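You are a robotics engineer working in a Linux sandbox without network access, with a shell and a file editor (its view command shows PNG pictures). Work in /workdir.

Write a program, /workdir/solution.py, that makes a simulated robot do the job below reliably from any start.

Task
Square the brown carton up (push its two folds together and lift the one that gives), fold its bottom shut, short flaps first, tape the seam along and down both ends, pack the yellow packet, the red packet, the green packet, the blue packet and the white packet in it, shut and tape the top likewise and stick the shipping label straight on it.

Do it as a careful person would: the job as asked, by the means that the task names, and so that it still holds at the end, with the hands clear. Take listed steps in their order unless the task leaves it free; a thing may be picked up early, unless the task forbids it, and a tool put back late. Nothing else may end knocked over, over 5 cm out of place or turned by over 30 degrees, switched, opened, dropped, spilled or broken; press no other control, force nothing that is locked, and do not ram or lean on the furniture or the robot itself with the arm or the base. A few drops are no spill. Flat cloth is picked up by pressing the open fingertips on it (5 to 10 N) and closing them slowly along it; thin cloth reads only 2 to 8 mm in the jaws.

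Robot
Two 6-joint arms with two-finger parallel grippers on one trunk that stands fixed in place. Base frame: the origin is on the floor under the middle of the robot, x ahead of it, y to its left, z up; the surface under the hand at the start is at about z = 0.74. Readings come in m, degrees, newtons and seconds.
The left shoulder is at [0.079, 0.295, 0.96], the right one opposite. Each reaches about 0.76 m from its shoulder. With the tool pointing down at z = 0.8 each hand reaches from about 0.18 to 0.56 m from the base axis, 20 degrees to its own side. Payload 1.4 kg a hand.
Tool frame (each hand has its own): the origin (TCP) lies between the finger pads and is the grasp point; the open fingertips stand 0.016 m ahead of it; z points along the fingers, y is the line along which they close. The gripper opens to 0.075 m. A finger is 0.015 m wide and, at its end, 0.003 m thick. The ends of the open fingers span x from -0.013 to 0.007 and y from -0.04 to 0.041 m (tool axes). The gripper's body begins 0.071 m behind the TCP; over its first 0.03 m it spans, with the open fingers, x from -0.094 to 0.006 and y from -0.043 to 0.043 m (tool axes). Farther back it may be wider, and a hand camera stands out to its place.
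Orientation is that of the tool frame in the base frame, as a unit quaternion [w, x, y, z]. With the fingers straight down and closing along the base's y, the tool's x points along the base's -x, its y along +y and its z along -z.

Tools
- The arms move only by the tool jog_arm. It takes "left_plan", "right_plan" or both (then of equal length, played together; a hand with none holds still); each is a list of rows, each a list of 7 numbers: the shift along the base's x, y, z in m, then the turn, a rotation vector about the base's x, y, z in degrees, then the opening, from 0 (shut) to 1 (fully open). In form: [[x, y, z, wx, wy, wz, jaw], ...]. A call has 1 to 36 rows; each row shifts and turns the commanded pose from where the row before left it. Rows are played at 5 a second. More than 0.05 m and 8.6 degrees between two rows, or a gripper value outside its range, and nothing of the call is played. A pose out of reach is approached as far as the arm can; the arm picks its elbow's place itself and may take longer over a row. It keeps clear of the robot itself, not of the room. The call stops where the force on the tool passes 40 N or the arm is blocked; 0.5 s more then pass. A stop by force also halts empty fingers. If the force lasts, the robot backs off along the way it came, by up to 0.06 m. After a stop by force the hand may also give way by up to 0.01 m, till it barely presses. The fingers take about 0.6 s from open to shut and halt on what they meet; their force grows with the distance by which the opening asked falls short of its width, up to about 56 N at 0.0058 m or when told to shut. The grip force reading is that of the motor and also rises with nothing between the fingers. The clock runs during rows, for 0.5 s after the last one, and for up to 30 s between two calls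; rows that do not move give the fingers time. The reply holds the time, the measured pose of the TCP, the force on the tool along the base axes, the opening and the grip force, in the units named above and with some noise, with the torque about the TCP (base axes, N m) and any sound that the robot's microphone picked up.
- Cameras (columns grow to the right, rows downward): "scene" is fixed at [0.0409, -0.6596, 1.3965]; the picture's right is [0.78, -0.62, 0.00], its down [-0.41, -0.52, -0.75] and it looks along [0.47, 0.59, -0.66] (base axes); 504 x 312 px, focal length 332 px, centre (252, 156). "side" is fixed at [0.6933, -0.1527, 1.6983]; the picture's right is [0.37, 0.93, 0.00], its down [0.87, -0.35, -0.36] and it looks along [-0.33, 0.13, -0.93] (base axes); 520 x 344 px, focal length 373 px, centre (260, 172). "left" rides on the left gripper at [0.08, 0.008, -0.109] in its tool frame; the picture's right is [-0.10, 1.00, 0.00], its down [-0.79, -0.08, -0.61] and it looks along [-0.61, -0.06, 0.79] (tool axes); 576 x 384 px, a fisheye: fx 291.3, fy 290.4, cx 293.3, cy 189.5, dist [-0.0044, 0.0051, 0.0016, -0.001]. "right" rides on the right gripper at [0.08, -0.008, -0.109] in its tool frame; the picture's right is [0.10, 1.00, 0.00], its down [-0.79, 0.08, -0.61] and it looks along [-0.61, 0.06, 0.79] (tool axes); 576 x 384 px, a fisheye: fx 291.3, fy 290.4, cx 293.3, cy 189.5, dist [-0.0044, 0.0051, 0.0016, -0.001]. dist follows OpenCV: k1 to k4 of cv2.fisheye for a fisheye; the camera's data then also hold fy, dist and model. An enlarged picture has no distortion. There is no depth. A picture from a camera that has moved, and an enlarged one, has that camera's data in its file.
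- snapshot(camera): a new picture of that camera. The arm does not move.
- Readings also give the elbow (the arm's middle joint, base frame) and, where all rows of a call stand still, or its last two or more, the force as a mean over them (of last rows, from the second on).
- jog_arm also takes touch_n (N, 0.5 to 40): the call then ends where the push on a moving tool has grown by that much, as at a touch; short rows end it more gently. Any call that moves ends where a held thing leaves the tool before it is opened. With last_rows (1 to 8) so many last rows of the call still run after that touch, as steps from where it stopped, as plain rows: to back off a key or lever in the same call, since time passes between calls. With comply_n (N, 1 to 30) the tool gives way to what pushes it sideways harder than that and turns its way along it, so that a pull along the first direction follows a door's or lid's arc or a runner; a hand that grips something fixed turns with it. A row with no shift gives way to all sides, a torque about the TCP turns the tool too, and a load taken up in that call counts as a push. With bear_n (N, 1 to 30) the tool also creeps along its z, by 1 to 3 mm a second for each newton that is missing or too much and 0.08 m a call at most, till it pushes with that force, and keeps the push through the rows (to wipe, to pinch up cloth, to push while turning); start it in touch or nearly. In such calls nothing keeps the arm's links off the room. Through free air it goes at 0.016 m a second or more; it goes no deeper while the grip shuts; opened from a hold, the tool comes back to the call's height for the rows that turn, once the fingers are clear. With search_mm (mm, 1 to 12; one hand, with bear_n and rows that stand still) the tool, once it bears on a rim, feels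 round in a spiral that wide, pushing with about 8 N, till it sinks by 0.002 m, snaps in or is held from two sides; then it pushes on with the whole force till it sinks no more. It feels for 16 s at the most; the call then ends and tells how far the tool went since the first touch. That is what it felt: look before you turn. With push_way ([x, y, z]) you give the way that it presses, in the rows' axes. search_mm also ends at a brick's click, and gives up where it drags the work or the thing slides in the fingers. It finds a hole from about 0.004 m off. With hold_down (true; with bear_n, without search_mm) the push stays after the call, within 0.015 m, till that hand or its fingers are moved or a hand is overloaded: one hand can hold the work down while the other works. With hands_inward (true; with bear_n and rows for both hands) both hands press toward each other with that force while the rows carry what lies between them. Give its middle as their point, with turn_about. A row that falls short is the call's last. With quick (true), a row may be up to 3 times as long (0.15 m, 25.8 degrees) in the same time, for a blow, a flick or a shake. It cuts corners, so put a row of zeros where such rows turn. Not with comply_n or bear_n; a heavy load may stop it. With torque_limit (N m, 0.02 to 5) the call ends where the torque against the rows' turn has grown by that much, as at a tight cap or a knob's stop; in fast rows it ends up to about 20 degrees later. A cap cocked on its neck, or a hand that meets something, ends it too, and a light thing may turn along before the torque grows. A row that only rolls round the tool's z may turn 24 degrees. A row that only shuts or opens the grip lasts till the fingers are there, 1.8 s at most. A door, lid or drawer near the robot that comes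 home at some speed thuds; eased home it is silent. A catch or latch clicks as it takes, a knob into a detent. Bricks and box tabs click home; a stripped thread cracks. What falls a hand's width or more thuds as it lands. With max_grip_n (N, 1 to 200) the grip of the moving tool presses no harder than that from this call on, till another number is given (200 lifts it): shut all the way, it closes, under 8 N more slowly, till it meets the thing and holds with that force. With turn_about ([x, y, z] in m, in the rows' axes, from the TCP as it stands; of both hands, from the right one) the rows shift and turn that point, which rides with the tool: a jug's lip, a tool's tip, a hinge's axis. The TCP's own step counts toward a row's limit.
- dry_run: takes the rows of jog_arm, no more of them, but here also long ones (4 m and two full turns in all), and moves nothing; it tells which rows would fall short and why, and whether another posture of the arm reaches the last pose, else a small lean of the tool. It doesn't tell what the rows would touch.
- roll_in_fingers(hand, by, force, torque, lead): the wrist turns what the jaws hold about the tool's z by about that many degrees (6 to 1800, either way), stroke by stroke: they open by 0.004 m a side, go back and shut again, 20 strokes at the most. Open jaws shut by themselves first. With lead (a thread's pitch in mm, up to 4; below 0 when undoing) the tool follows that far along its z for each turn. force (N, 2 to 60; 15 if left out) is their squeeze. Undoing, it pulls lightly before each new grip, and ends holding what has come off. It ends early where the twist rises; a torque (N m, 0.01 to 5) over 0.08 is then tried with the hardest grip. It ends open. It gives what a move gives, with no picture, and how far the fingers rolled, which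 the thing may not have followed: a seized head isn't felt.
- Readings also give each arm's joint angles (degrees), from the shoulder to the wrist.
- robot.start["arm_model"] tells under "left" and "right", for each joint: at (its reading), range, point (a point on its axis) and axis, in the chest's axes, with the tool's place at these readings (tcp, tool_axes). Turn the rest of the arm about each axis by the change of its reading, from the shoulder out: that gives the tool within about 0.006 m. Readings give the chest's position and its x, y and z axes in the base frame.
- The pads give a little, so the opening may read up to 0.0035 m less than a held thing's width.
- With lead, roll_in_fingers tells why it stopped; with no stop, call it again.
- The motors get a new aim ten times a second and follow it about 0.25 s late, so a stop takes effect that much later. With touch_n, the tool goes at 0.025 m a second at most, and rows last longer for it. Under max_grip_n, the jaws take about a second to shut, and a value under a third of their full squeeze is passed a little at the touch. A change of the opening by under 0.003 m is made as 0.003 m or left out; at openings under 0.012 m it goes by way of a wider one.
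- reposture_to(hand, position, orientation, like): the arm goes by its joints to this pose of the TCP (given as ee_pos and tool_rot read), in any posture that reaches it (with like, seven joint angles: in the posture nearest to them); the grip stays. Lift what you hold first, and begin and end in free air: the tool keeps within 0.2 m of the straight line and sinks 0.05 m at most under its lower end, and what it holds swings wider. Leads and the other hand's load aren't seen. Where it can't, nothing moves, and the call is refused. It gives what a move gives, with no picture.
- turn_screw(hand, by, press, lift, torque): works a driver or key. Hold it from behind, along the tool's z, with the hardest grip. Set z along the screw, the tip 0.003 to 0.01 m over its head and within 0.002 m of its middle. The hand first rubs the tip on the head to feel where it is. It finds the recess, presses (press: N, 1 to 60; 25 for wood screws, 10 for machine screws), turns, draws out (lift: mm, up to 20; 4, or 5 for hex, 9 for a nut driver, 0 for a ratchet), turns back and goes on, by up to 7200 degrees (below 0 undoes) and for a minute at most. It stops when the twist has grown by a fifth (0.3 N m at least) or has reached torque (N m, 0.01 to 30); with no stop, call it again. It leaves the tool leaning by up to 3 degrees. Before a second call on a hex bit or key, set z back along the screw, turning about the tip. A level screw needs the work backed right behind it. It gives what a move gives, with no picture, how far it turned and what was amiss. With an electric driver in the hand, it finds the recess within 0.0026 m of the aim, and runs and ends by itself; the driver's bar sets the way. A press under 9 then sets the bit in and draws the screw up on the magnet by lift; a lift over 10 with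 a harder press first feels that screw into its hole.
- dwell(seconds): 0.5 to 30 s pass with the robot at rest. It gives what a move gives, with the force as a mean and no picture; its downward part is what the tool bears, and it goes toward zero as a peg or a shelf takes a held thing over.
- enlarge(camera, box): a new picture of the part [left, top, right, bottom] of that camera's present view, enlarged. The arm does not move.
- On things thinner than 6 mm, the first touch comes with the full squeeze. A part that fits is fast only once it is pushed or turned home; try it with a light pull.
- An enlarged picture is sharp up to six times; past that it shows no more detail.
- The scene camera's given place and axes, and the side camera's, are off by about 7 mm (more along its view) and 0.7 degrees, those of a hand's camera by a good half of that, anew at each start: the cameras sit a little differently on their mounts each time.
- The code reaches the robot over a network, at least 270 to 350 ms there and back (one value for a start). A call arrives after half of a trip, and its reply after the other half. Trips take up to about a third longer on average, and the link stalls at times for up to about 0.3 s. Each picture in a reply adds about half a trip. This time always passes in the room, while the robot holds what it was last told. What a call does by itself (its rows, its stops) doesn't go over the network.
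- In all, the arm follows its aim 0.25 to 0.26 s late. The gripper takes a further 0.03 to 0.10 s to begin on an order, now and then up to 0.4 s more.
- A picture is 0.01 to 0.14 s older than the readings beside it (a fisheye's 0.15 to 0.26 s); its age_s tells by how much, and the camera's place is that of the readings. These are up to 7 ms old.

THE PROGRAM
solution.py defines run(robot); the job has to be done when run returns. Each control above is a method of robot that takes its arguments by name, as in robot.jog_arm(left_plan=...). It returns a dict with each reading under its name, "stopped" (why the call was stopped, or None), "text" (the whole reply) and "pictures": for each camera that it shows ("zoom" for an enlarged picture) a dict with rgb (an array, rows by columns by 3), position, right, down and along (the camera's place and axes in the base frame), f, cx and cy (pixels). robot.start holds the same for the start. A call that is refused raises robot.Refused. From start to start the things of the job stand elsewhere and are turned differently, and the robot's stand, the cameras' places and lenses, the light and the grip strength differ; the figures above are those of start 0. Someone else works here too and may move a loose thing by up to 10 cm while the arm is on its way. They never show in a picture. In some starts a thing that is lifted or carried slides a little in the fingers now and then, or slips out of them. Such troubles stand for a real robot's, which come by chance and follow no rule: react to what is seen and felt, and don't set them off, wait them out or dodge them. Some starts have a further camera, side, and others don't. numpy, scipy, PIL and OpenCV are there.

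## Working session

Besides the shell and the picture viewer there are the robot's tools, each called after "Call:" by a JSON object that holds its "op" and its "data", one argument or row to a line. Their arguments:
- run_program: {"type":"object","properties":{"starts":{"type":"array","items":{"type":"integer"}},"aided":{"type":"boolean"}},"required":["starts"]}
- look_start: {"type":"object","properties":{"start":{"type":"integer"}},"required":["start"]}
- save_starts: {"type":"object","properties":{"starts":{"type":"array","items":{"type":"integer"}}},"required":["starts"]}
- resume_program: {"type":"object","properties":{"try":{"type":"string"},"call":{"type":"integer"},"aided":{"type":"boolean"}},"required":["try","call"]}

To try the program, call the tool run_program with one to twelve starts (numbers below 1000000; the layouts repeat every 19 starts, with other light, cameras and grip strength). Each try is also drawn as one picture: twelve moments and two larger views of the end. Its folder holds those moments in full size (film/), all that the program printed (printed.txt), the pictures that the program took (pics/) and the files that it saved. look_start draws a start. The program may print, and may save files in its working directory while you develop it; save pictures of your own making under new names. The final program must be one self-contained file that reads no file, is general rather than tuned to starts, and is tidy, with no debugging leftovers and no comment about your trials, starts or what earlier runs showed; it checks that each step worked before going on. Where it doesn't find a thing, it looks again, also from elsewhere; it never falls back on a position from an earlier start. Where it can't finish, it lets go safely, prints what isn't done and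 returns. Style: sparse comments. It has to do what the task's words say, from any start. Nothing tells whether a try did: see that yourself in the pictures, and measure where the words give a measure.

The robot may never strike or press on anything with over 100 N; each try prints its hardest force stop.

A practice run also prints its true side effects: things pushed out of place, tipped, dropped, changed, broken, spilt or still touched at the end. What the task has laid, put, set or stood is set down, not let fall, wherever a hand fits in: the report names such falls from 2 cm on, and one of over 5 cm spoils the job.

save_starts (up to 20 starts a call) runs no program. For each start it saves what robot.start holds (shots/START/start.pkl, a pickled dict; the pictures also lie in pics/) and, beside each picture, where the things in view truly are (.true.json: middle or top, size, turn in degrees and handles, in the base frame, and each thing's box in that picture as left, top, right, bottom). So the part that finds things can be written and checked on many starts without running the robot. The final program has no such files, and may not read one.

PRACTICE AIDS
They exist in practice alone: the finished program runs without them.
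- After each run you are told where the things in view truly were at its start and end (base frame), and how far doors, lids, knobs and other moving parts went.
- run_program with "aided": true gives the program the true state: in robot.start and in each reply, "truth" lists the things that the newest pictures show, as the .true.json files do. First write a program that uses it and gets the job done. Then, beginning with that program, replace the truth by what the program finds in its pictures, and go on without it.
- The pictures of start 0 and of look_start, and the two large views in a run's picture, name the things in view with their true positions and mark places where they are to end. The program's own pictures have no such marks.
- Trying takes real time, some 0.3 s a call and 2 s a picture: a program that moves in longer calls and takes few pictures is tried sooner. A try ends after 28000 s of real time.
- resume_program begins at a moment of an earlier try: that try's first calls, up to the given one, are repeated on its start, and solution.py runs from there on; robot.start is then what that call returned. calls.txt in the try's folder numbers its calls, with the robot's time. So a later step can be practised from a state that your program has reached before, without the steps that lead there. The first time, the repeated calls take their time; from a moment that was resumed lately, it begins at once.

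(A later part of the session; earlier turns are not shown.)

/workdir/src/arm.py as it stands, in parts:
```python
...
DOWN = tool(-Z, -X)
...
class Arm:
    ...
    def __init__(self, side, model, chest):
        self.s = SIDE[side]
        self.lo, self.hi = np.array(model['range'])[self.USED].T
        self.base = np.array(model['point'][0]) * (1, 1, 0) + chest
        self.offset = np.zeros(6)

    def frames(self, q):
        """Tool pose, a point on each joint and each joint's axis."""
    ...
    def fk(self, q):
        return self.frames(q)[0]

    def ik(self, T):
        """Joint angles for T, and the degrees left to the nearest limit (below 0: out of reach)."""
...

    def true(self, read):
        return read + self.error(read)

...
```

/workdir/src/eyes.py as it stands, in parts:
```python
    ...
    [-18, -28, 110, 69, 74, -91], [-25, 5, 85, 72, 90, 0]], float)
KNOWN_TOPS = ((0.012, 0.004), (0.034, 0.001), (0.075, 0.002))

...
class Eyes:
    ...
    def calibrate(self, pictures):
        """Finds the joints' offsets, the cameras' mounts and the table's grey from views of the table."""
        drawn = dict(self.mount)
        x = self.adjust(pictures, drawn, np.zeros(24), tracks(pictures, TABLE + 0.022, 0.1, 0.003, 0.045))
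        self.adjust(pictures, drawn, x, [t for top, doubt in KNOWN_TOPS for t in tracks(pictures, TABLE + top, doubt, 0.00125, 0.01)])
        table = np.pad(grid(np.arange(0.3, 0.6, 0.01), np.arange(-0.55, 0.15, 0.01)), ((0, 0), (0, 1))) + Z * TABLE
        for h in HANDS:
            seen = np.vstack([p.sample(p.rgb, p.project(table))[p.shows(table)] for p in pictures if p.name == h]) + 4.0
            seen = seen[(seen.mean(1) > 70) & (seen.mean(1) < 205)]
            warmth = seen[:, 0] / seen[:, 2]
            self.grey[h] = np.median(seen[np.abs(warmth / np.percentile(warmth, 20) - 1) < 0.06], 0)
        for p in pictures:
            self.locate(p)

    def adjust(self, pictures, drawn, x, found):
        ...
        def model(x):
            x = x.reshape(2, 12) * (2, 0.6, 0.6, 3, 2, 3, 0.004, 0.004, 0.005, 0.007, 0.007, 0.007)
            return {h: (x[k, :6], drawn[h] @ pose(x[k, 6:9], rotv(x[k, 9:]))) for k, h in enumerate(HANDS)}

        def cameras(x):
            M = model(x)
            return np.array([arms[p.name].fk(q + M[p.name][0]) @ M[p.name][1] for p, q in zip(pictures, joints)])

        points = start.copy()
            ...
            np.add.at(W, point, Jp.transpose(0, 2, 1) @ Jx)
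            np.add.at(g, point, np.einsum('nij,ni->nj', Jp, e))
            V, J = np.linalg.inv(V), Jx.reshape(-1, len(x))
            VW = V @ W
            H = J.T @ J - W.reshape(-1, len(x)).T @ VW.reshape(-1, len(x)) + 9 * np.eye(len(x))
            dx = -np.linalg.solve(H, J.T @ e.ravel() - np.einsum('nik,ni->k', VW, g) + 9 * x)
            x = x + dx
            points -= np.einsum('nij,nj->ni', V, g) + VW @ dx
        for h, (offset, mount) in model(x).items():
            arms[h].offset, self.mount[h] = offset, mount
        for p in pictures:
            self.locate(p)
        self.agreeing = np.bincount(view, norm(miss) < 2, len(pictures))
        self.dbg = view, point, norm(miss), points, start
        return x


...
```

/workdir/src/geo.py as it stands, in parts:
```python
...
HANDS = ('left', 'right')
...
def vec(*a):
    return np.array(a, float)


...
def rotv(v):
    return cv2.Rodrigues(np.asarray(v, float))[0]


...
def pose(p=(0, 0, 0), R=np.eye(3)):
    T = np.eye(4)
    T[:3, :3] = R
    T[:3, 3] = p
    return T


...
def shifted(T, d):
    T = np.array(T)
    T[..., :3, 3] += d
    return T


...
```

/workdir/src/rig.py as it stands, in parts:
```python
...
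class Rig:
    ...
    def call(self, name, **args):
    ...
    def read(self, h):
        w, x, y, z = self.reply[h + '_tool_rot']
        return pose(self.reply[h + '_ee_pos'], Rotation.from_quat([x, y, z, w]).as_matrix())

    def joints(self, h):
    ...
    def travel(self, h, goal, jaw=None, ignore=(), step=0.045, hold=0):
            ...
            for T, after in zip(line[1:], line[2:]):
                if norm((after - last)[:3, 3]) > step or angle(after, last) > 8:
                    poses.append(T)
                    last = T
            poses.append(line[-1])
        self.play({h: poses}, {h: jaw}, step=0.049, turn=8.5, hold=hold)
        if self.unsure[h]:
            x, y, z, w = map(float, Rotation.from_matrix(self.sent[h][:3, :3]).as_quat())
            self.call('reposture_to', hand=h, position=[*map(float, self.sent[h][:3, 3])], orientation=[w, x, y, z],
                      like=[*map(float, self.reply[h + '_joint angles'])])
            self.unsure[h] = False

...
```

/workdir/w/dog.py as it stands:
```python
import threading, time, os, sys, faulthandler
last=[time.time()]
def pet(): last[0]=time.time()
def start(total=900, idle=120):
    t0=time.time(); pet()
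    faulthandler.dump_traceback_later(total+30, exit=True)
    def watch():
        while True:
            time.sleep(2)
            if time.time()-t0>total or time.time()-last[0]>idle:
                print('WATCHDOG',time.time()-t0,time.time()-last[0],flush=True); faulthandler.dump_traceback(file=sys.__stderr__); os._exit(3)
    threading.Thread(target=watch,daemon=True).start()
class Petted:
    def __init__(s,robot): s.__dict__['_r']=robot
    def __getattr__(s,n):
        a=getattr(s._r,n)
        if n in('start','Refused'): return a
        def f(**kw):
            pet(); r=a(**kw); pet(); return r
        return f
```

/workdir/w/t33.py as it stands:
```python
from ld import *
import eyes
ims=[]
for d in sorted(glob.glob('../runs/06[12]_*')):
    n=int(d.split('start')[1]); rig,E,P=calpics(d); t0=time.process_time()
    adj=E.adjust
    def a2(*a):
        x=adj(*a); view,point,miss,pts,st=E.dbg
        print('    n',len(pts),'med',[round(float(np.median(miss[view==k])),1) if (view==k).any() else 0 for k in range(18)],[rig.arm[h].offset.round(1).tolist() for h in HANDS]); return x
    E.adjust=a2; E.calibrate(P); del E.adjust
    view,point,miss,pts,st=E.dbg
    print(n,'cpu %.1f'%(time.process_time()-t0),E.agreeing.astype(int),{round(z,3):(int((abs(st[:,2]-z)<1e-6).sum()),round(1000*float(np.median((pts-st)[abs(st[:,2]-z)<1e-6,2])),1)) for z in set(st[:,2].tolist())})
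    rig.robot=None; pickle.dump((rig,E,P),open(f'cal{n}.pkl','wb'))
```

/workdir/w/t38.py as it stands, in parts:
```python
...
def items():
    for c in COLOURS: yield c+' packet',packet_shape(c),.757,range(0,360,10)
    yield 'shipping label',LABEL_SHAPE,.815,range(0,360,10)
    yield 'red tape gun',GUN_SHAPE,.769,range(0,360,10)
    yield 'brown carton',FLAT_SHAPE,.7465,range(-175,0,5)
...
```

```bash
cd /workdir/src; python3 - <<'E'
import re
s=open('arm.py').read()
s=s.replace("""        self.offset = np.zeros(6)

""","""        self.offset, self.shift = np.zeros(6), np.zeros(3)
        self.zeroed = self.ik(pose((0.33, -0.2 * self.s, 0.9), DOWN))[0]

""",1)
s=s.replace("""    def true(self, read):""","""    def cancelling(self, offset):
        \"\"\"The shift of the base that makes up for these offsets in the middle of the work space.\"\"\"
        return (self.fk(self.zeroed) - self.fk(self.zeroed + offset))[:3, 3]

    def true(self, read):""",1)
open('arm.py','w').write(s)
s=open('rig.py').read()
s=s.replace("""        return pose(self.reply[h + '_ee_pos'], Rotation.from_quat([x, y, z, w]).as_matrix())
""","""        return pose(self.reply[h + '_ee_pos'] + self.arm[h].shift, Rotation.from_quat([x, y, z, w]).as_matrix())

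    def correct(self, h, offset, shift):
        arm = self.arm[h]
        self.sent[h] = shifted(self.sent[h], shift - arm.shift)
        arm.base, arm.offset, arm.shift = arm.base + shift - arm.shift, offset, shift
""",1)
s=s.replace("""            self.call('reposture_to', hand=h, position=[*map(float, self.sent[h][:3, 3])], orientation=[w, x, y, z],
                      like=[*map(float, self.reply[h + '_joint angles'])])""","""            self.call('reposture_to', hand=h, position=[*map(float, self.sent[h][:3, 3] - arm.shift)],
                      orientation=[w, x, y, z], like=[*map(float, self.reply[h + '_joint angles'])])""",1)
open('rig.py','w').write(s)
s=open('eyes.py').read()
s=s.replace("np.zeros(24)","np.zeros(30)")
s=s.replace("""            x = x.reshape(2, 12) * (2, 0.6, 0.6, 3, 2, 3, 0.004, 0.004, 0.005, 0.007, 0.007, 0.007)
            return {h: (x[k, :6], drawn[h] @ pose(x[k, 6:9], rotv(x[k, 9:]))) for k, h in enumerate(HANDS)}
""","""            return {h: (v[:6], arms[h].cancelling(v[:6]) + v[6:9] + BASE_BIAS, drawn[h] @ pose(v[9:12], rotv(v[12:])))
                    for h, v in zip(HANDS, x.reshape(2, -1) * SPREADS)}
""",1)
s=s.replace("""            return np.array([arms[p.name].fk(q + M[p.name][0]) @ M[p.name][1] for p, q in zip(pictures, joints)])
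""","""            return np.array([shifted(arms[p.name].fk(q + M[p.name][0]), M[p.name][1] - arms[p.name].shift) @ M[p.name][2]
                             for p, q in zip(pictures, joints)])
""",1)
s=s.replace("""        for h, (offset, mount) in model(x).items():
            arms[h].offset, self.mount[h] = offset, mount
""","""        for h, (offset, shift, self.mount[h]) in model(x).items():
            self.rig.correct(h, offset, shift)
""",1)
s=s.replace("""KNOWN_TOPS =""","""SPREADS = vec(0.6, 0.4, 0.4, 3, 2, 3, 0.0012, 0.002, 0.0007, 0.004, 0.004, 0.005, 0.007, 0.007, 0.007)
BASE_BIAS = vec(0.0015, 0, 0.001)
KNOWN_TOPS =""",1)
open('eyes.py','w').write(s)
E
cd ../w; timeout 500 python3 t33.py | grep -v '^    n'; timeout 300 python3 t38.py 20 23 5 37
```

```text
107 cpu 7.6 [80 58 58 83 86 78 50 65 53 18 47 55 21 76 52 82 30 21] {0.752: (103, 0.0), 0.774: (87, -0.0), 0.815: (27, -0.2)}
5 cpu 10.2 [ 60  68  91  57 124  82 102  39  40  32  90  83  59 106  72  83  64  52] {0.752: (158, -0.8), 0.774: (131, -0.0), 0.815: (14, -0.3)}
20 cpu 8.3 [67 54 63 76 73 39 33 52 55 31 37 50 31 71 34 62 33 43] {0.752: (111, 0.3), 0.774: (77, -0.0), 0.815: (45, -0.2)}
22 cpu 8.4 [ 30  66  74  46 109  69  86   5   4  33  80  80  60 106  88  94  25  20] {0.752: (90, -0.8), 0.774: (107, -0.1), 0.815: (23, -0.0)}
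23 cpu 9.6 [ 65  63  91  70 133  62  48  59  56  40  45  74  47  90  29  45  28  42] {0.752: (149, -0.5), 0.774: (96, -0.1), 0.815: (16, -0.7)}
26 cpu 7.9 [51 56 52 29 86 69 83 50 29 35 62 50 36 94 86 65 37 13] {0.752: (103, -0.9), 0.774: (93, 0.0), 0.815: (40, -0.0)}
34 cpu 9.9 [ 63  65  90  56 132  85 121  67  31  70  70  69  63 148  81  87  51  51] {0.752: (179, -1.6), 0.774: (107, 0.0), 0.815: (53, 0.1)}
37 cpu 7.5 [ 41  56  74  20 109  58  72  10  12  49  70  83  59 120  61  59  38  47] {0.752: (96, -0.8), 0.774: (97, -0.1), 0.815: (17, -0.3)}
20
  yellow p search [-97.  38.]   56 | l  [-96.  39.]  52.2 q0.46 | r  [-99.  42.]  49.9 q0.39 | [0.34 0.3 ] 1.5s
  red pack search [-4.  3.]   -1 | l    [-3.  2.]   0.0 q0.79 | r    [-9. 11.]   2.2 q0.58 | [0.24 0.34] 1.0s
  green pa search [-3.  2.]    0 | l    [-2.  0.]   0.2 q0.82 | r    [-4.  5.]   1.5 q0.75 | [0.29 0.17] 1.1s
  blue pac search [-5.  2.]    3 | l    [-4.  3.]   0.5 q0.67 | r    [-1.  5.]  -2.3 q0.61 | [0.45 0.35] 1.1s
  white pa search [-4.  1.]   -2 | l    [-3.  1.]   0.1 q0.77 | r    [-3.  1.]  -0.6 q0.80 | [0.54 0.06] 0.8s
  shipping search [-2.  1.] -180 | l    [38.  1.] -179.5 q0.35 | r    [41.  1.] -179.4 q0.38 | [0.55 0.22] 0.5s
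  red tape search [0. 5.]   -4 | l    [-4.  2.]   4.8 q0.74 | r    [ 0. -0.]   0.8 q0.82 | [ 0.37 -0.42] 0.6s
  brown ca search [-3.  3.]    0 | l    [-4. -5.]   0.4 q0.87 | r    [-5.  3.]   0.4 q0.79 | [ 0.36 -0.12] 0.3s
23
  yellow p search [-3. -2.]    2 | l    [-3. -2.]   0.3 q0.77 | r    [-2. -1.]   0.7 q0.63 | [0.4  0.17] 1.4s
  red pack search [-7. -3.]   -3 | l    [-4. -0.]  -2.3 q0.74 | r    [-3. -2.]  -1.4 q0.68 | [0.55 0.26] 1.0s
  green pa search [-2.  0.]    3 | l    [-3. -1.]   0.6 q0.81 | r    [-2. -1.]  -0.7 q0.79 | [0.51 0.14] 1.1s
  blue pac search [-6. -1.]    0 | l    [-4. -1.]   1.0 q0.79 | r    [-4. -0.]   1.7 q0.45 | [0.41 0.27] 1.0s
  white pa search [-7.  1.]    6 | l    [-6.  3.]   3.4 q0.76 | r  [-11.   0.]   7.5 q0.57 | [ 0.68 -0.05] 0.8s
  shipping search [-9. -1.]   -2 | l  [-14.  -3.]   0.5 q0.69 | r    [-8. -4.]  -0.7 q0.70 | [0.66 0.16] 0.5s
  red tape search [-2.  4.]   -7 | l    [-2.  7.]  -5.3 q0.68 | r      [1. 1.]   0.7 q0.77 | [ 0.52 -0.46] 0.6s
  brown ca search [-4.  2.]    2 | l    [-1. -5.]   0.6 q0.69 | r    [ 2. -3.]   0.5 q0.71 | [ 0.49 -0.14] 0.4s
5
  yellow p search [-3. -1.]   -1 | l    [-1. -1.]   0.0 q0.73 | r    [-1. -2.]   1.1 q0.72 | [0.32 0.01] 1.4s
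  red pack search [-2.  0.]    5 | l    [-1. -1.]   0.5 q0.89 | r      [0. 0.]  -1.0 q0.68 | [0.35 0.14] 1.1s
  green pa search [-3. -1.]   -3 | l    [-2. -1.]   0.4 q0.88 | r    [-2. -1.]  -0.0 q0.82 | [0.47 0.01] 1.1s
  blue pac search [-1. -1.]    5 | l    [-2. -1.]  -0.4 q0.82 | r    [-2. -1.]   0.2 q0.82 | [0.45 0.13] 1.1s
  white pa search [-3.  1.]    1 | l    [-3.  0.]  -1.0 q0.78 | r    [-3. -1.]  -0.5 q0.87 | [ 0.64 -0.17] 0.8s
  shipping search [-6.  1.]   -1 | l    [-9.  2.]  -0.1 q0.76 | r    [-9.  2.]   0.2 q0.75 | [0.71 0.07] 0.5s
  red tape search [-3.  4.]   -3 | l    [-3. -0.]   2.2 q0.72 | r    [-0. -4.]  -0.2 q0.79 | [ 0.53 -0.59] 0.6s
  brown ca search [-3. -2.]   -2 | l    [-4. -7.]   0.5 q0.80 | r    [-2. -6.]  -0.1 q0.82 | [ 0.41 -0.28] 0.3s
37
  yellow p search [-1. -0.]    0 | l      [1. 2.]  -0.2 q0.76 | r      [1. 1.]  -0.1 q0.75 | [ 0.4  -0.02] 1.5s
  red pack search [-1.  2.]   -5 | l      [1. 2.]  -0.2 q0.84 | r      [2. 2.]  -1.1 q0.75 | [0.38 0.15] 1.1s
  green pa search [-3. -1.]   -4 | l      [0. 2.]  -0.2 q0.80 | r      [0. 0.]  -0.2 q0.82 | [ 0.56 -0.05] 1.1s
  blue pac search [-4. -0.]    4 | l    [-0.  2.]  -0.2 q0.67 | r      [0. 2.]   0.1 q0.70 | [0.58 0.11] 1.0s
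  white pa search [-310.  301.]   78 | l [-311.  297.]  79.1 q0.49 | r [-310.  299.]  78.2 q0.44 | [ 0.69 -0.14] 0.8s
  shipping search [-4. -3.]    0 | l    [-7.  0.]  -0.3 q0.73 | r    [-5.  0.]   0.1 q0.67 | [0.7  0.02] 0.5s
  red tape search [-6.  5.]   -4 | l    [-5. -1.]  -3.4 q0.65 | r    [ 1. -1.]  -0.5 q0.83 | [ 0.52 -0.62] 0.6s
  brown ca search [-1.  3.]    0 | l    [ 0. -4.]  -0.1 q0.82 | r    [ 2. -5.]  -0.1 q0.78 | [ 0.5  -0.32] 0.3s
```

```bash
cd /workdir; sed -i 's/BASE_BIAS = vec(0.0015, 0, 0.001)/BASE_BIAS = vec(0.0025, 0, 0.001)/' src/eyes.py; wc -l w/dev0.py; cat w/dev0.py
```

```text
420 w/dev0.py
import sys, pickle, time, json
sys.path.insert(0,'/workdir/old')
from geo import *
import dog, re
np.set_printoptions(precision=4,suppress=True,linewidth=160)
START=pickle.load(open('/workdir/shots/0/start.pkl','rb'))
DOWN=tool(-Z,-X)
def rd(r,h):
    w,x,y,z=r[h+'_tool_rot']
    return pose(r[h+'_ee_pos'],Rotation.from_quat([x,y,z,w]).as_matrix())
class Bot:
    def __init__(s,robot,limit=900,res=None):
        dog.start(limit); robot=dog.Petted(robot)
        s.robot=robot; s.r=robot.start
        if 'left_ee_pos' not in s.r: s.r=robot.dwell(seconds=0.5)
        am=robot.start.get('arm_model',START['arm_model'])
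        s.chain={h:Chain(am[h],vec(0,0,.96)) for h in ('left','right')}
        s.cmd={h:rd(s.r,h) for h in ('left','right')}
        s.jaw={h:min(1,s.r[h+'_opening']/0.075) for h in ('left','right')}
        s.log=[]; s.n=0; s.states=[]
        if res:
            t=s.r['time_s']; s.states=[x for x in pickle.load(open('/workdir/runs/%s/state.pkl'%res,'rb')) if x[0]<=t+.01 or t==0]
            s.cmd,s.jaw=dict(s.states[-1][1]),dict(s.states[-1][2])
            if t==0:
                f=robot._r
                for h in s.cmd: f.c[h]=s.cmd[h]; f.q[h]=s.states[-1][3][h] if len(s.states[-1])>3 else anyik(s.chain[h],s.cmd[h])[0]
                s.r=f.rep()
    def T(s,h): return rd(s.r,h)
    def q(s,h): return np.array(s.r[h+'_joint angles'])[Chain.USED]
    def F(s,h): return np.array(s.r[h+'_ft_force'])
    def play(s,paths,jaw={},step=0.03,turn=7,hold=0,show=True,**kw):
        # paths: hand -> list of poses
        hs=list(paths); n=len(paths[hs[0]]); rows={h:[] for h in hs}; cur={h:s.cmd[h] for h in hs}; seq={h:[] for h in hs}
        for h in hs: s.jaw[h]=jaw.get(h,s.jaw[h])
        for i in range(n):
            m=max(1,*[math.ceil(max(np.linalg.norm(paths[h][i][:3,3]-cur[h][:3,3])/step,angle(paths[h][i][:3,:3]@cur[h][:3,:3].T)/turn)-1e-6) for h in hs])
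            for h in hs:
                A=cur[h]
                for k in range(1,m+1):
                    B=blend(A,paths[h][i],k/m)
                    rows[h].append([*map(float,B[:3,3]-cur[h][:3,3]),*map(float,np.degrees(logr(B[:3,:3]@cur[h][:3,:3].T))),float(s.jaw[h])]); cur[h]=B; seq[h].append(B)
        for h in hs:
            rows[h]+=[[0]*6+[float(s.jaw[h])]]*hold; seq[h]+=[cur[h]]*hold
        N=len(rows[hs[0]])
        for a in range(0,N,36):
            s.r=s.robot.jog_arm(**{h+'_plan':rows[h][a:a+36] for h in hs},**kw)
            if s.r['stopped']:
                print('STOP',s.r['stopped'])
                for h in hs: s.cmd[h]=s.T(h)
                break
            m=re.search(r'out of reach.*?row (\d+)',s.r['text'])
            if m:
                for h in hs: s.cmd[h]=s.T(h)
                break
            for h in hs: s.cmd[h]=seq[h][min(a+35,N-1)]
        s.states.append((s.r['time_s'],dict(s.cmd),dict(s.jaw),{h:s.q(h) for h in s.cmd})); pickle.dump(s.states,open('state.pkl','wb'))
        for h in hs:
            if not s.r['stopped'] and 'out of reach' not in s.r['text']: s.log.append((h,s.cmd[h],s.q(h),s.F(h),np.array(s.r[h+'_wrist_torque'])))
        pickle.dump(s.log,open('ft.pkl','wb'))
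        extra=[l[:170] for l in s.r['text'].split('\n') if not l.startswith(('stops so far','stopped in','left_','right_','time_s','chest','left joints allow','right joints allow'))]
        if extra and extra!=['']: print('   >>',extra)
        if show:
            for h in hs: s.show(h)
        return s.r
    def show(s,h):
        T=s.T(h)
        print('t%.0f %s p%s e%s er%.1f F%s o%.4f g%.0f q%s'%(s.r['time_s'],h[0],np.round(T[:3,3],3),np.round((T[:3,3]-s.cmd[h][:3,3])*1000,0),angle(T[:3,:3]@s.cmd[h][:3,:3].T),s.F(h),s.r[h+'_opening'],s.r[h+'_finger_force'],np.round(s.q(h)).astype(int)))
    def go(s,h,T,jaw=None,**kw):
        return s.play({h:T if isinstance(T,list) else [T]},{} if jaw is None else {h:jaw},**kw)
    def go2(s,L,R,**kw):
        return s.play({'left':L if isinstance(L,list) else [L],'right':R if isinstance(R,list) else [R]},**kw)
    def rel(s,h,d,**kw): return s.go(h,shifted(s.cmd[h],np.array(d,float)),**kw)
    def snap(s,cam,name=None):
        r=s.robot.snapshot(camera=cam); p=r['pictures'][cam]; s.truth=r.get('truth')
        if name: cv2.imwrite(name+'.png',p['rgb'][...,::-1])
        return p
    def zoom(s,cam,box,name=None):
        r=s.robot.enlarge(camera=cam,box=[int(b) for b in box]); p=r['pictures']['zoom']; s.truth=r.get('truth')
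        if name: cv2.imwrite(name+'.png',p['rgb'][...,::-1])
        return p
    def zoomat(s,cam,P,rad,name=None):
        if not hasattr(s,'cams'): s.cams={}
        if cam not in s.cams or cam in('left','right'): s.cams[cam]=Picture(s.snap(cam))
        c=s.cams[cam]; uv=c.project(P); r=rad/np.linalg.norm(P-c.T[:3,3])*c.f[0]
        return s.zoom(cam,[max(0,uv[0]-r*1.5),max(0,uv[1]-r),min(c.w,uv[0]+r*1.5),min(c.h,uv[1]+r)],name)
    def things(s,cams=('side','scene')):
        T={}
        for c in cams:
            s.snap(c)
            for t in s.truth: T[t['name'].replace('brown ','')]=t
        return T
    def carton(s,cams=('side','scene')):
        T=s.things(cams); c=T.get('carton',{})
        print('   carton',c.get('centre'),'yaw',c.get('yaw'),'tilt',c.get('tilt'),{k[7:].replace(' flap','').replace('bottom','B').replace('top','T'):t['now'] for k,t in sorted(T.items()) if k.startswith('carton ') and 'now' in t})
        return T
OFF={0:{'left':vec(-.2,.3,-.3,.9,.1,-.2),'right':vec(-.6,.2,0,.4,-1.2,2.8)}}
def fix(b,h,T,n=0):
    c=b.chain[h]; q,m=c.ik(T,b.q(h),80)
    if m>.002: print('IK miss',h,round(m,3),q.round())
    return c.fk(q-OFF[n][h])
def true(b,h,n=0): return b.chain[h].fk(b.q(h)+OFF[n][h])
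def tip(p,R): return pose(np.array(p,float)-R[:,2]*.016,R)
def clamp_pose(sg,u,half,gam,phi,ctr):
    # sg +1 right, -1 left; u carton long axis to the right; phi 0 forward .. 90 down
    v=np.cross(Z,u); a=v*math.cos(math.radians(phi))-Z*math.sin(math.radians(phi))
    z=-sg*u*math.cos(math.radians(gam))+a*math.sin(math.radians(gam))
    R=tool(z,-sg*u)
    return pose(ctr+sg*u*half-R@vec(.006,0,.016),R)
def anyik(ch,T,seeds=([0,30,90,30,90,0],[0,30,110,-40,60,80],[0,30,110,-40,120,-80],[0,40,90,0,40,100],[0,40,90,0,140,-100],[0,30,110,-40,60,-80],[0,30,110,-40,120,80])):
    best=None
    for s in seeds:
        q,m=ch.ik(T,np.array(s,float),60); sc=(m>.001,-ch.margin(q) if m<=.001 else m)
        if best is None or sc<best[0]: best=(sc,q,m)
    return best[1],best[2]
ROLLER=vec(.139,-.05,0)
def grip(tau,gx,flip=False,gz=0):
    t=math.radians(tau); s=-1 if flip else 1
    return pose(vec(gx,-.017,gz),tool(vec(math.sin(t),0,-math.cos(t)),-s*vec(math.cos(t),0,math.sin(t))))
def gunat(p,drag,lean):
    # roller centre at p, upright, handle leaning toward drag by lean deg
    gz=np.cross(-Z,-drag); R=rot(np.cross(Z,drag),lean)@np.column_stack([-Z,-drag,gz])
    return pose(p-R@ROLLER,R)
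def sounds(r): return [l for l in r['text'].split('\n') if 'ound' in l or 'heard' in l]

def truth_of(b,word,cams=('left','side','scene','right')):
    out={}
    for c in cams:
        b.snap(c)
        for t in b.truth or []:
            if any(w in t['name'] for w in word.split('|')): t.pop('box',None); out[t['name']]=t
    for t in out.values(): print('    ',t)
    return out
def lp(u,wall,gam,phi,sg=1):
    v=np.cross(Z,u); a=v*math.cos(math.radians(phi))-Z*math.sin(math.radians(phi))
    z=sg*u*math.cos(math.radians(gam))+a*math.sin(math.radians(gam))
    return tip(wall,tool(z,a))
def short(b,cams=('side','scene')):
    T={}
    for c in cams:
        b.snap(c)
        for t in b.truth or []: T[t['name'].replace('brown ','')]=t
    w={k[7:12].strip():t['centre'] for k,t in T.items() if k.endswith('wall')}
    c=T.get('carton',{})
    print('   C',c.get('centre'),c.get('yaw'),c.get('tilt'),w,{k[7:].replace(' flap','').replace(' bottom','B').replace(' top','T').replace(' wall','W'):round(t['now']) for k,t in sorted(T.items()) if k.startswith('carton ') and 'now' in t and abs(t['now'])>2})
    return T
def fixq(b,h,T,n=0):
    c=b.chain[h]; q,m=c.ik(T,b.q(h),80)
    if m>.001: q,m=anyik(c,T)
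    if m>.002: print('IK miss',h,round(m,3),q.round())
    return q-OFF[n][h]
def jgo(b,goals,n=12,**kw):
    P={}
    for h,T in goals.items():
        c=b.chain[h]; q1=fixq(b,h,T); q0=c.ik(b.cmd[h],b.q(h))[0]
        P[h]=[c.fk(q0+(q1-q0)*s) for s in np.linspace(0,1,n+1)[1:]]
    return b.play(P,**kw)
HAND=np.array([[x,y,z] for x,z in((0,.016),(-.094,-.055),(-.094,-.09),(.006,-.09)) for y in(-.043,.043)]+[[.097,0,-.11],[.097,0,-.13],[-.072,0,-.15]])
def lowest(ch,q):
    T,P,_=ch.frames(q); H=apply(T,HAND); i=H[:,2].argmin()
    return min((H[i,2],'hand%d'%i),(P[4,2]-.04,'J5'),(P[3,2]-.04,'J4'))
def rep(b,cams=('side','scene')):
    T={}
    for c in cams:
        b.snap(c)
        for t in b.truth or []: T[t['name'].replace('brown ','')]=t
    c=T.get('carton',{})
    print('   C',c.get('centre'),c.get('yaw'),c.get('tilt'),' '.join('%s=%.0f'%(k[7:].replace(' flap','').replace(' bottom','B').replace(' top','T').replace(' wall','W'),t['now']) for k,t in sorted(T.items()) if k.startswith('carton ') and 'now' in t and abs(t['now'])>2))
    return T
def near(ch,T,q0,at=vec(0,0,.016),keep=5,wo=.02,iters=60):
    q=np.array(q0,float); goal=apply(T,at); lo,hi=ch.lo+keep,ch.hi-keep; q=np.clip(q,lo,hi)
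    for _ in range(iters):
        F,pts,axes=ch.frames(q); p=apply(F,at)
        e=np.r_[goal-p,wo*cv2.Rodrigues(T[:3,:3]@F[:3,:3].T)[0].ravel()]
        J=np.vstack([np.cross(axes,p-pts).T,wo*axes.T]); free=np.ones(6,bool)
        for _ in range(3):
            Jf=J*free; d=np.degrees(np.linalg.solve(Jf.T@Jf+1e-6*np.eye(6),Jf.T@e))
            out=((q<=lo+1e-6)&(d<0))|((q>=hi-1e-6)&(d>0))
            if not out.any(): break
            free&=~out
        new=np.clip(q+d*min(1,15/(np.abs(d).max()+1e-9)),lo,hi)
        if np.abs(new-q).max()<.01: break
        q=new
    F=ch.fk(q)
    return q,np.linalg.norm(apply(F,at)-goal),angle(T[:3,:3]@F[:3,:3].T)
def soft(b,h,T,n=0):
    c=b.chain[h]; q,m,a=near(c,T,b.q(h),keep=7)
    if m>.003 or a>12: print('soft miss',h,round(m,3),round(a),q.round())
    return c.fk(q)
def gunrep(b,cams=('left','side','scene','right')):
    for c in cams:
        b.snap(c)
        for t in b.truth or []:
            if 'gun' in t['name']: t.pop('box',None); print('   G',c,t['centre'],t['yaw'],t['tilt'],t['foot_top_z'],t.get('handles')); return t
def settle(b,h,T,n=2,**kw):
    # T true pose wanted; returns the correction (cmd = C applied to fix(T))
    for _ in range(n):
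        A=true(b,h); dp=T[:3,3]-A[:3,3]; dR=T[:3,:3]@A[:3,:3].T
        b.go(h,pose(b.cmd[h][:3,3]+dp,dR@b.cmd[h][:3,:3]),hold=1,**kw)
    F=fix(b,h,T); return b.cmd[h][:3,3]-F[:3,3], b.cmd[h][:3,:3]@F[:3,:3].T
class Tp:
    def __init__(s,b,c,yaw,dp=vec(.003,-.003,.02),dR=None):
        s.b=b; s.c=c; s.u=level(yaw); s.v=np.cross(Z,s.u); s.gf=grip(5,-.042,True,gz=-.007)
    def K(s,a,h,l,fn=0,fd=0,w=0):
        # fn: force toward drag (N), fd: force down; gravity and load by joint compliance
        b=s.b; ch=b.chain['right']; G=gunat(s.c+s.u*a+Z*h+s.v*w,-s.u,l); q,m=ch.ik(G@s.gf,b.q('right'),80)
        if m>.002: print('IK miss',m,q.round())
        T,pts,ax=ch.frames(q); tau=np.zeros(6)
        for p,f in((apply(G,ROLLER),-s.u*fn-Z*fd),(apply(G,vec(.02,0,0)),Z*4.7)):
            tau+=np.cross(ax,p-pts)@f
        return ch.fk(q-OFF[0]['right']+tau/KQ)
    def st(s,n=None,at=0):
        b=s.b; T=true(b,'right')@inv(s.gf); p=apply(T,ROLLER)-s.c
        print('   roller',np.round([p@s.u,p@s.v,p[2]],4),'lean %.1f'%math.degrees(math.asin(T[:3,0]@s.u)),'tq',b.r['right_wrist_torque'],'Fl',b.F('left')); rep(b)
        if n: b.zoomat('scene',s.c+s.u*at,.13,n)
KQ=vec(1.8,4,4,.33,.19,.2)
def load(b,h,T,f,p=None,q0=None):
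    ch=b.chain[h]; q,m=ch.ik(T,b.q(h) if q0 is None else q0,80)
    if m>.002: print('IK miss',h,m,q.round())
    T,pts,ax=ch.frames(q); p=apply(T,vec(0,0,.016)) if p is None else p
    return ch.fk(q-OFF[0][h]+np.cross(ax,p-pts)@f/KQ)
def jq(b,h,qs,n=8,**kw):
    c=b.chain[h]; q0=c.ik(b.cmd[h],b.q(h))[0]; P=[]
    for q1 in qs:
        q1=np.array(q1,float); P+=[c.fk(q0+(q1-q0)*s) for s in np.linspace(0,1,n+1)[1:]]; q0=q1
    return b.go(h,P,**kw)
tn=lambda a: math.tan(math.radians(a)); sn=lambda a: math.sin(math.radians(a)); cs=lambda a: math.cos(math.radians(a))
def cpose(b,c0,yaw0):
    T=rep(b); W={k[7:12].strip():np.array(t['centre']) for k,t in T.items() if k.endswith('wall')}
    if 'carton' in T: W['front']=np.array(T['carton']['centre'])
    if b.r['time_s']==0: return c0,yaw0
    if len(W)<4:
        yaw=T['carton']['yaw']; c=W['front']+np.cross(Z,level(yaw))*.0865*np.sign(np.cross(Z,level(yaw))@(c0-W['front'])); print('   pose~',c.round(4),yaw); return vec(c[0],c[1],c0[2]),yaw
    c=sum(W.values())/4; d=W['right']-W['left']; yaw=yaw0+wrap(heading(d)-yaw0,180)
    print('   pose',c.round(4),round(yaw,1)); return vec(c[0],c[1],c0[2]),yaw
def flaps(b,c,yaw,tag='a'):
    u=level(yaw); v=np.cross(Z,u); SG={'left':-1,'right':1}
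    b.jaw={'left':0,'right':0}
    def P(h,a,w,z,t,fw,x): return fix(b,h,soft(b,h,tip(c+u*a+v*w+Z*z,rot(u,fw)@tool(-Z+u*tn(t),x))))
    def S(h,th,r=.06): return P(h,SG[h]*(.126-r*sn(th)),-.025,r*cs(th),-SG[h]*(30-15*max(0,th)/120),15*(h=='right'),-v)
    def both(f,args,**kw): b.play({h:[f(h,*a) for a in args] for h in SG},**kw)
    Q=lambda h,a,z,t:P(h,SG[h]*a,-.025,z,-SG[h]*t,20*(h=='right'),-v)
    G={}
    for h in SG:
        T=tip(c+u*SG[h]*.17-v*.025+Z*.07,rot(u,20*(h=='right'))@tool(-Z-SG[h]*u*tn(25),-v)); G[h]=b.chain[h].fk(near(b.chain[h],T,vec(60,10,100,40,90,90) if h=='left' else vec(0,30,70,70,80,-40),keep=7)[0])
    jgo(b,G)
    both(S,[(-15,.065)])
    both(S,[(t,) for t in range(0,121,15)],step=.01); rep(b)
    both(Q,[(.075,.03,20),(.09,.11,25)],step=.02); c,yaw=cpose(b,c,yaw); u=level(yaw); v=np.cross(Z,u)
    H=lambda a,w,z,t=35,fw=25: P('right',a,w,z,-t,fw,-u)
    def G(sg,phi,back=0,off=0):
        hinge=c+sg*v*.0865; R=tool(-Z+u*tn(62),-u); return about(hinge,u,sg*phi)@pose(hinge-u*.097+Z*.062-R[:,2]*back+sg*v*off,R)
    N=lambda *a: fix(b,'left',G(-1,*a)); F=lambda *a: fix(b,'left',G(1,*a))
    b.go('left',shifted(b.cmd['left'],-u*.1),show=False)
    jgo(b,{'left':G(-1,0,.07)},jaw={'left':.55})
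    b.go2([N(0,.07),N(0,.05)],[H(.03,0,.12,25,30),H(-.06,.03,.11,30,30)])
    b.go2([N(0,.02),N(0)],[H(-.06,.035,.04),H(-.06,.035,-.014)],step=.015)
    b.go('left',N(0),jaw=0,hold=5,max_grip_n=15); rep(b); b.zoomat('side',c,.2,tag+'0')
    b.go('left',[N(p) for p in(15,30,45)],turn=5); rep(b)
    b.go2([N(55),N(65),N(73)],[H(-.055,.045,.01),H(-.04,.045,.05),H(.06,0,.10,25,30)]); rep(b)
    b.go('right',[H(.075,-.035,.06,15,20),H(.075,-.035,.026,15,20)]); rep(b)
    b.go('left',[N(73,0,.002),N(70,0,.006),N(66,0,.008)],jaw=.5,hold=2); b.go('left',N(66,.07,.008)); rep(b)
    b.go('right',H(.075,-.04,-.006,15,20),step=.01); c,yaw=cpose(b,c,yaw); u=level(yaw); v=np.cross(Z,u); b.zoomat('side',c,.2,tag+'1')
    jgo(b,{'left':G(1,0,.07)},jaw={'left':.55})
    b.go('left',[F(0,.02),F(0)],step=.015,show=False)
    b.go('left',F(0),jaw=0,hold=5,max_grip_n=15); rep(b)
    b.go('left',[F(p) for p in(10,20,40,60,80)],turn=5); rep(b); b.zoomat('side',c,.2,tag+'2')
    b.go('left',[F(60),F(42)],turn=6); b.go('left',F(42),jaw=.55,hold=3); c,yaw=cpose(b,c,yaw); u=level(yaw); v=np.cross(Z,u)
    b.go('left',F(42,.07),show=False)
    L=lambda a,w,z: P('left',a,w,z,28,0,-u)
    b.go('left',[L(-.085,.012,.085)],jaw=1)
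    b.go('left',[L(-.085,.01,.04),L(-.085,0,-.006)],step=.012); rep(b)
    b.go('right',[H(.1,-.03,.06,15,20),H(.18,0,.09,0,25)]); b.zoomat('side',c,.2,tag+'3')
    return cpose(b,c,yaw)
def standup(b,c,yaw,c1,yaw1,far=.1355,psi=60):
    dep=far+.0505
    u0=level(yaw); p0=vec(c[0],c[1],.74)+np.cross(Z,u0)*far; p1=vec(c1[0],c1[1],.74)-np.cross(Z,level(yaw1))*.088
    def G(th,bend,back=0,dz=0,entry=False):
        k=th/90; u=level(yaw+(yaw1-yaw)*k*k); v=np.cross(Z,u); piv=p0+(p1-p0)*k; hinge=piv-v*dep+Z*.175
        M=about(piv,u,-th); p=hinge-v*.068-u*.045; z=v*cs(psi)+u*sn(psi)
        T=M@about(p if entry else hinge,u,-bend)@pose(p,tool(z,np.cross(Z,z)))
        return shifted(T,-T[:3,2]*back+Z*dz)
    jgo(b,{'left':G(0,15,.11,dz=.08,entry=True),'right':pose(vec(.3,-.5,.98),DOWN)},jaw={'left':.55})
    b.go('left',[fix(b,'left',G(0,12,.1,entry=True))])
    b.go('left',fix(b,'left',G(0,12,entry=True)),step=.015); rep(b)
    b.go('left',b.cmd['left'],0,hold=6,max_grip_n=25)
    for ths in(range(0,46,5),range(50,91,5)):
        b.go('left',[fix(b,'left',G(t,15*(1-t/90))) for t in ths],step=.015); rep(b)
    b.go('left',b.cmd['left'],.45,hold=4)
    b.go('left',fix(b,'left',G(90,0,.03,dz=.05)),step=.01)
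from arm import Arm
AR={h:Arm(h,START['arm_model'][h],np.array(START['chest position'])) for h in('left','right')}
def getgun(b,gf,G=pose(vec(.34,-.472,.769),rot(Z,5))):
    F=lambda T:fix(b,'right',T)
    g=grip(30,-.052,gz=-.004); G2=about(apply(G,vec(.035,.009,0)),Z,35)@G
    b.go('right',F(pose(vec(.33,-.46,1.0),DOWN)),.7,show=False)
    b.go('right',F(shifted(G@g,-(G@g)[:3,2]*.06)),step=.03,show=False); b.go('right',F(G@g),step=.01,hold=1)
    b.go('right',b.cmd['right'],0,hold=4,max_grip_n=200)
    b.go('right',[F(shifted(G@g,Z*.02)),F(shifted(G2@g,Z*.02)),F(shifted(G2@g,Z*.004))],step=.01,turn=5,hold=1)
    b.go('right',b.cmd['right'],.7,hold=3,show=False)
    b.go('right',F(shifted(G2@g,Z*.10)),step=.03,show=False); t=gunrep(b)
    if t: G2=pose(vec(*t['centre']),rot(Z,t['yaw']))
    jgo(b,{'right':shifted(G2@gf,Z*.10)},n=24)
    b.go('right',F(shifted(G2@gf,Z*.04)),step=.03,show=False); b.go('right',F(shifted(G2@gf,Z*.002)),step=.01,hold=1)
    b.go('right',b.cmd['right'],0,hold=4)
    b.go('right',F(shifted(G2@gf,Z*.05)),step=.01); gunrep(b)
    b.go('right',F(shifted(G2@gf,Z*.2)),step=.02)
    return G2
def sidehold(b,c,u,a=-.036,w=.065):
    v=np.cross(Z,u); d=unit(u*.34-v*.94)
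    def Lp(h,f):
        T=tip(c+u*a+v*w+Z*h,tool(-Z+d*tn(27),d)); return load(b,'left',T,-Z*f,q0=AR['left'].ik(T)[0])
    return Lp
def tape1(b,t):
    K=t.K; st=t.st; c,u=t.c,t.u
    T=gunat(c+u*.20,-u,0)@t.gf; jq(b,'right',[AR['right'].ik(shifted(T,Z*.02))[0]],n=20,turn=6); gunrep(b)
    b.go('right',[K(.17,-.052,0),K(.14,-.052,0)],step=.012); st()
    b.go('right',[K(.136,-.052,0,6)],turn=3,hold=1); st()
    b.go('right',[K(.136,-.02,0,6,-1),K(.136,.0,0,5,-1),K(.132,.018,0,2,0)],step=.008,turn=3); st()
    b.go('right',[K(.118,.02,0,0,0),K(.116,.014,0,0,7)],step=.008,turn=3); st()
    b.go('right',[K(.03,.014,3,1,7)],step=.008,turn=3); st('b0',.05)
    b.go('left',pose(b.cmd['left'][:3,3]-b.cmd['left'][:3,2]*.04,b.cmd['left'][:3,:3]),show=False)
    Lp=sidehold(b,c,u); jq(b,'left',[AR['left'].ik(Lp(.035,0))[0]],n=16,jaw=0)
    b.go('left',[Lp(0,0),Lp(0,10)],step=.012,turn=3); st()
    b.go('right',[K(.03-.14*s,.014,3+45*s,1,7) for s in np.linspace(0,1,15)],step=.03,turn=4); st('b1')
def tape2(b,t):
    K=t.K; st=t.st; c,u=t.c,t.u
    b.go('right',[K(-.122-.014*cs(p),.014*sn(p),48,-5*cs(p),7*sn(p)) for p in(90,60,30,0)],step=.008,turn=3); st()
    b.go('right',[K(-.136,-.052,48,-5)],step=.008,turn=3); st('b2',-.1); b.zoomat('side',c-u*.15,.2,'b3')
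def putgun(b,G2,gf):
    F=lambda T:fix(b,'right',T)
    jq(b,'right',[AR['right'].ik(shifted(G2@gf,Z*.2))[0]],n=20,turn=6)
    b.go('right',F(shifted(G2@gf,Z*.04)),step=.02,show=False); b.go('right',F(shifted(G2@gf,Z*.001)),step=.008,hold=1); gunrep(b)
    b.go('right',b.cmd['right'],.7,hold=3,show=False)
    b.go('right',F(shifted(G2@gf,Z*.12)),step=.03,show=False); gunrep(b)
def padpose(P,u,s,tilt,fw,cam=-1,half=.1238):
    v=np.cross(Z,u); R=rot(u,fw)@tool(-Z-s*u*tn(tilt),cam*v); y=R[:,1]*np.sign(R[:,1]@u)*s
    return pose(P+s*u*half-R[:,2]*.014-y*.0375,R)
def cmdof(h,T,p=None,f=None):
    q,m=AR[h].ik(T)
    if m<3: print('miss',h,round(float(m)),q.round())
    return AR[h].fk(q-OFF[0][h]+(0 if f is None else AR[h].give(q,p,f)))
def play2(b,L,**kw): return b.play({h:[x[h] for x in L] for h in('left','right')},**kw)
def jq2(b,H,n=12,**kw):
    P={}
    for h in H:
        q0=AR[h].ik(b.cmd[h])[0]; q1=AR[h].ik(H[h])[0]; P[h]=[AR[h].fk(q0+(q1-q0)*s) for s in np.linspace(0,1,n+1)[1:]]
    return b.play(P,**kw)
def sandwich(b,c,yaw,c1,yaw1,z,zup):
    def sand(c,yaw,half,z):
        u=level(yaw); v=np.cross(Z,u); p=vec(c[0],c[1],z); R=next((R for R in (tool(-Z-u*tn(t),-u) for t in range(8,-30,-2)) if AR['right'].ik(pose(p+u*half-R@vec(.006,0,.016),R))[1]>7))
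        return dict(left=cmdof('left',tip(p-u*(half+.003),tool(-Z+u*.7,-v))),right=cmdof('right',pose(p+u*half-R@vec(.006,0,.016),R)))
    jq2(b,sand(c,yaw,.155,zup),jaw={'left':0,'right':1}); play2(b,[sand(c,yaw,.15,z),sand(c,yaw,.135,z)],show=False); play2(b,[sand(c,yaw,.121,z)],step=.008)
    play2(b,[sand(c+s*(c1-c),yaw+(yaw1-yaw)*s,.121,z) for s in np.linspace(0,1,12)],hold=1)
    play2(b,[sand(c1,yaw1,.15,z),sand(c1,yaw1,.155,zup)],step=.02,show=False)

def pack(b,c,yaw,name,a,w,beta,e,layer=0,force=8,tag=None):
    u=level(yaw); v=np.cross(Z,u); T=b.things(('side','scene'))[name+' packet']; p=np.array(T['centre']); best=None
    g=pose(vec(-e,0,.017),rot(Y,-beta)@tool(-Z,X)@np.eye(3))
    g=pose(vec(-e,0,.013),tool(-Z-X*tn(beta),X))
    for k in(0,180):
        G=pose(p,rot(Z,T['yaw']+k))@g; q,m=AR['left'].ik(G); sc=min(m,1000*trunk_gap(AR['left'].balls(q)[2:]))
        if best is None or sc>best[0]: best=(sc,G)
    G=best[1]; print(name,'score',best[0])
    C=lambda T:cmdof('left',T)
    jq2(b,{'left':C(shifted(G,Z*.12))},jaw={'left':.95},show=False); b.go('left',C(shifted(G,Z*.04)),show=False); b.go('left',C(G),step=.012,hold=1)
    b.go('left',b.cmd['left'],0,hold=7,max_grip_n=force)
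    b.go('left',C(shifted(G,Z*.20)),step=.03)
    sg=np.sign(w); Pk=about(vec(c[0],c[1],.747+.034*layer)+u*a+v*(w+sg*.025),u,sg*-8*0)@pose(vec(c[0],c[1],.747+.017+.034*layer)+u*a+v*w,rot(u,sg*8)@rot(Z,yaw+180))
    D=shifted(Pk@g,Z*(.004 if w else .001))
    jq2(b,{'left':C(pose(vec(*D[:2,3],.98),D[:3,:3]))},n=16)
    b.go('left',[C(shifted(D,Z*.06))],step=.025,show=False); b.go('left',[C(D)],step=.012,hold=1); rep(b)
    if tag: b.zoomat('side',c,.2,tag); b.snap('left',tag+'h')
    b.go('left',b.cmd['left'],.78,hold=3,show=False)
    b.go('left',C(pose(vec(*D[:2,3],.95),D[:3,:3])),step=.025,show=False)
    T=b.things(('side','left')).get(name+' packet'); 
    if T: d=np.array(T['centre'])-c; print('   placed',round(d@u,3),round(d@v,3),T['centre'][2],T['yaw'],T['tilt'])
from arm import trunk_gap

def pgrip(e,beta,h=.008):
    # packet frame; e: TCP along +X (camera side); beta>0: fingers point toward -X
    return pose(vec(e,0,h),tool(-Z-X*tn(beta),X))
def pickp(b,h,G,force=8):
    C=lambda T:cmdof(h,T)
    jq2(b,{h:C(shifted(G,Z*.10))},jaw={h:.98},show=False); b.go(h,C(shifted(G,Z*.04)),show=False); b.go(h,C(G),step=.012,hold=1)
    b.go(h,b.cmd[h],0,hold=7,max_grip_n=force)
    b.go(h,C(shifted(G,Z*.07)),step=.02)
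def relay(b,name,spot,syaw):
    T=b.things(('side','scene'))[name+' packet']; p=np.array(T['centre']); best=None
    for k in(0,180):
      for k2 in(0,180):
        for beta in(0,-15,15,-30,30):
            g=pgrip(0,beta); G=pose(p,rot(Z,T['yaw']+k))@g; D=pose(spot,rot(Z,syaw+k2))@g
            q,m=AR['left'].ik(np.array([G,shifted(G,Z*.1),D,shifted(D,Z*.1)])); sc=min(m.min(),15,1000*trunk_gap(AR['left'].balls(q)[:,2:]).min())-abs(beta)*.1
            if best is None or sc>best[0]: best=(sc,G,D)
    sc,G,D=best; print(name,'relay score',sc); C=lambda T:cmdof('left',T)
    pickp(b,'left',G); jq2(b,{'left':C(shifted(D,Z*.07))},show=False); b.go('left',C(shifted(D,Z*.002)),step=.012,hold=1)
    b.go('left',b.cmd['left'],.98,hold=3,show=False); b.go('left',C(shifted(D,Z*.1)),show=False)
    jq2(b,{'left':pose(vec(.3,.3,.95),DOWN)},show=False)
def pack(b,c,yaw,name,a,w,beta,e,layer=0,force=8,tag=None):
    u=level(yaw); v=np.cross(Z,u); T=b.things(('side','scene'))[name+' packet']; p=np.array(T['centre']); best=None; h='right'
    if hasattr(b.robot._r,'ch'): p=vec(.26,0,.757); T=dict(yaw=48); c=vec(.385,-.18,.841); yaw=-42; u=level(yaw); v=np.cross(Z,u)
    g=pgrip(e,beta)
    for k in(0,180):
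        G=pose(p,rot(Z,T['yaw']+k))@g; q,m=AR[h].ik(G); sc=min(m,1000*trunk_gap(AR[h].balls(q)[2:]))
        if best is None or sc>best[0]: best=(sc,G)
    G=best[1]; print(name,'score',best[0])
    C=lambda T:cmdof(h,T)
    S=lambda T:C(b.chain[h].fk(near(b.chain[h],T,np.clip(AR[h].ik(T)[0],AR[h].lo+8,AR[h].hi-8),at=vec(0,0,0),keep=7)[0]))
    jq2(b,{h:S(shifted(G,Z*.21))},jaw={h:.98},show=False); pickp(b,h,G,force)
    b.go(h,S(shifted(G,Z*.21)),step=.03)
    sg=np.sign(w); Pk=pose(vec(c[0],c[1],.747+.017+.034*layer)+u*a+v*w,rot(u,sg*8)@rot(Z,yaw+180))
    D=shifted(Pk@g,Z*(.005 if w else .002)); E=shifted(D,-v*w*.5)
    jq2(b,{h:S(pose(vec(*E[:2,3],.975),D[:3,:3]))},n=16)
    b.go(h,[S(shifted(E,Z*.14)),S(shifted(E,Z*.07)),C(shifted(D,Z*.04))],step=.02); b.go(h,[C(D)],step=.01,hold=1); rep(b)
    if tag: b.zoomat('side',c,.2,tag); b.snap(h,tag+'h')
    b.go(h,b.cmd[h],.78,hold=3,show=False)
    b.go(h,[C(shifted(D,Z*.04)),S(shifted(E,Z*.07)),S(shifted(E,Z*.14)),S(pose(vec(*E[:2,3],.96),D[:3,:3]))],step=.025,show=False)
    T=b.things(('side',h)).get(name+' packet')
    if T: d=np.array(T['centre'])-c; print('   placed',round(d@u,3),round(d@v,3),T['centre'][2],T['yaw'],T['tilt'])
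    jq2(b,{h:pose(vec(.3,-.42,.98),DOWN)},show=False)
```

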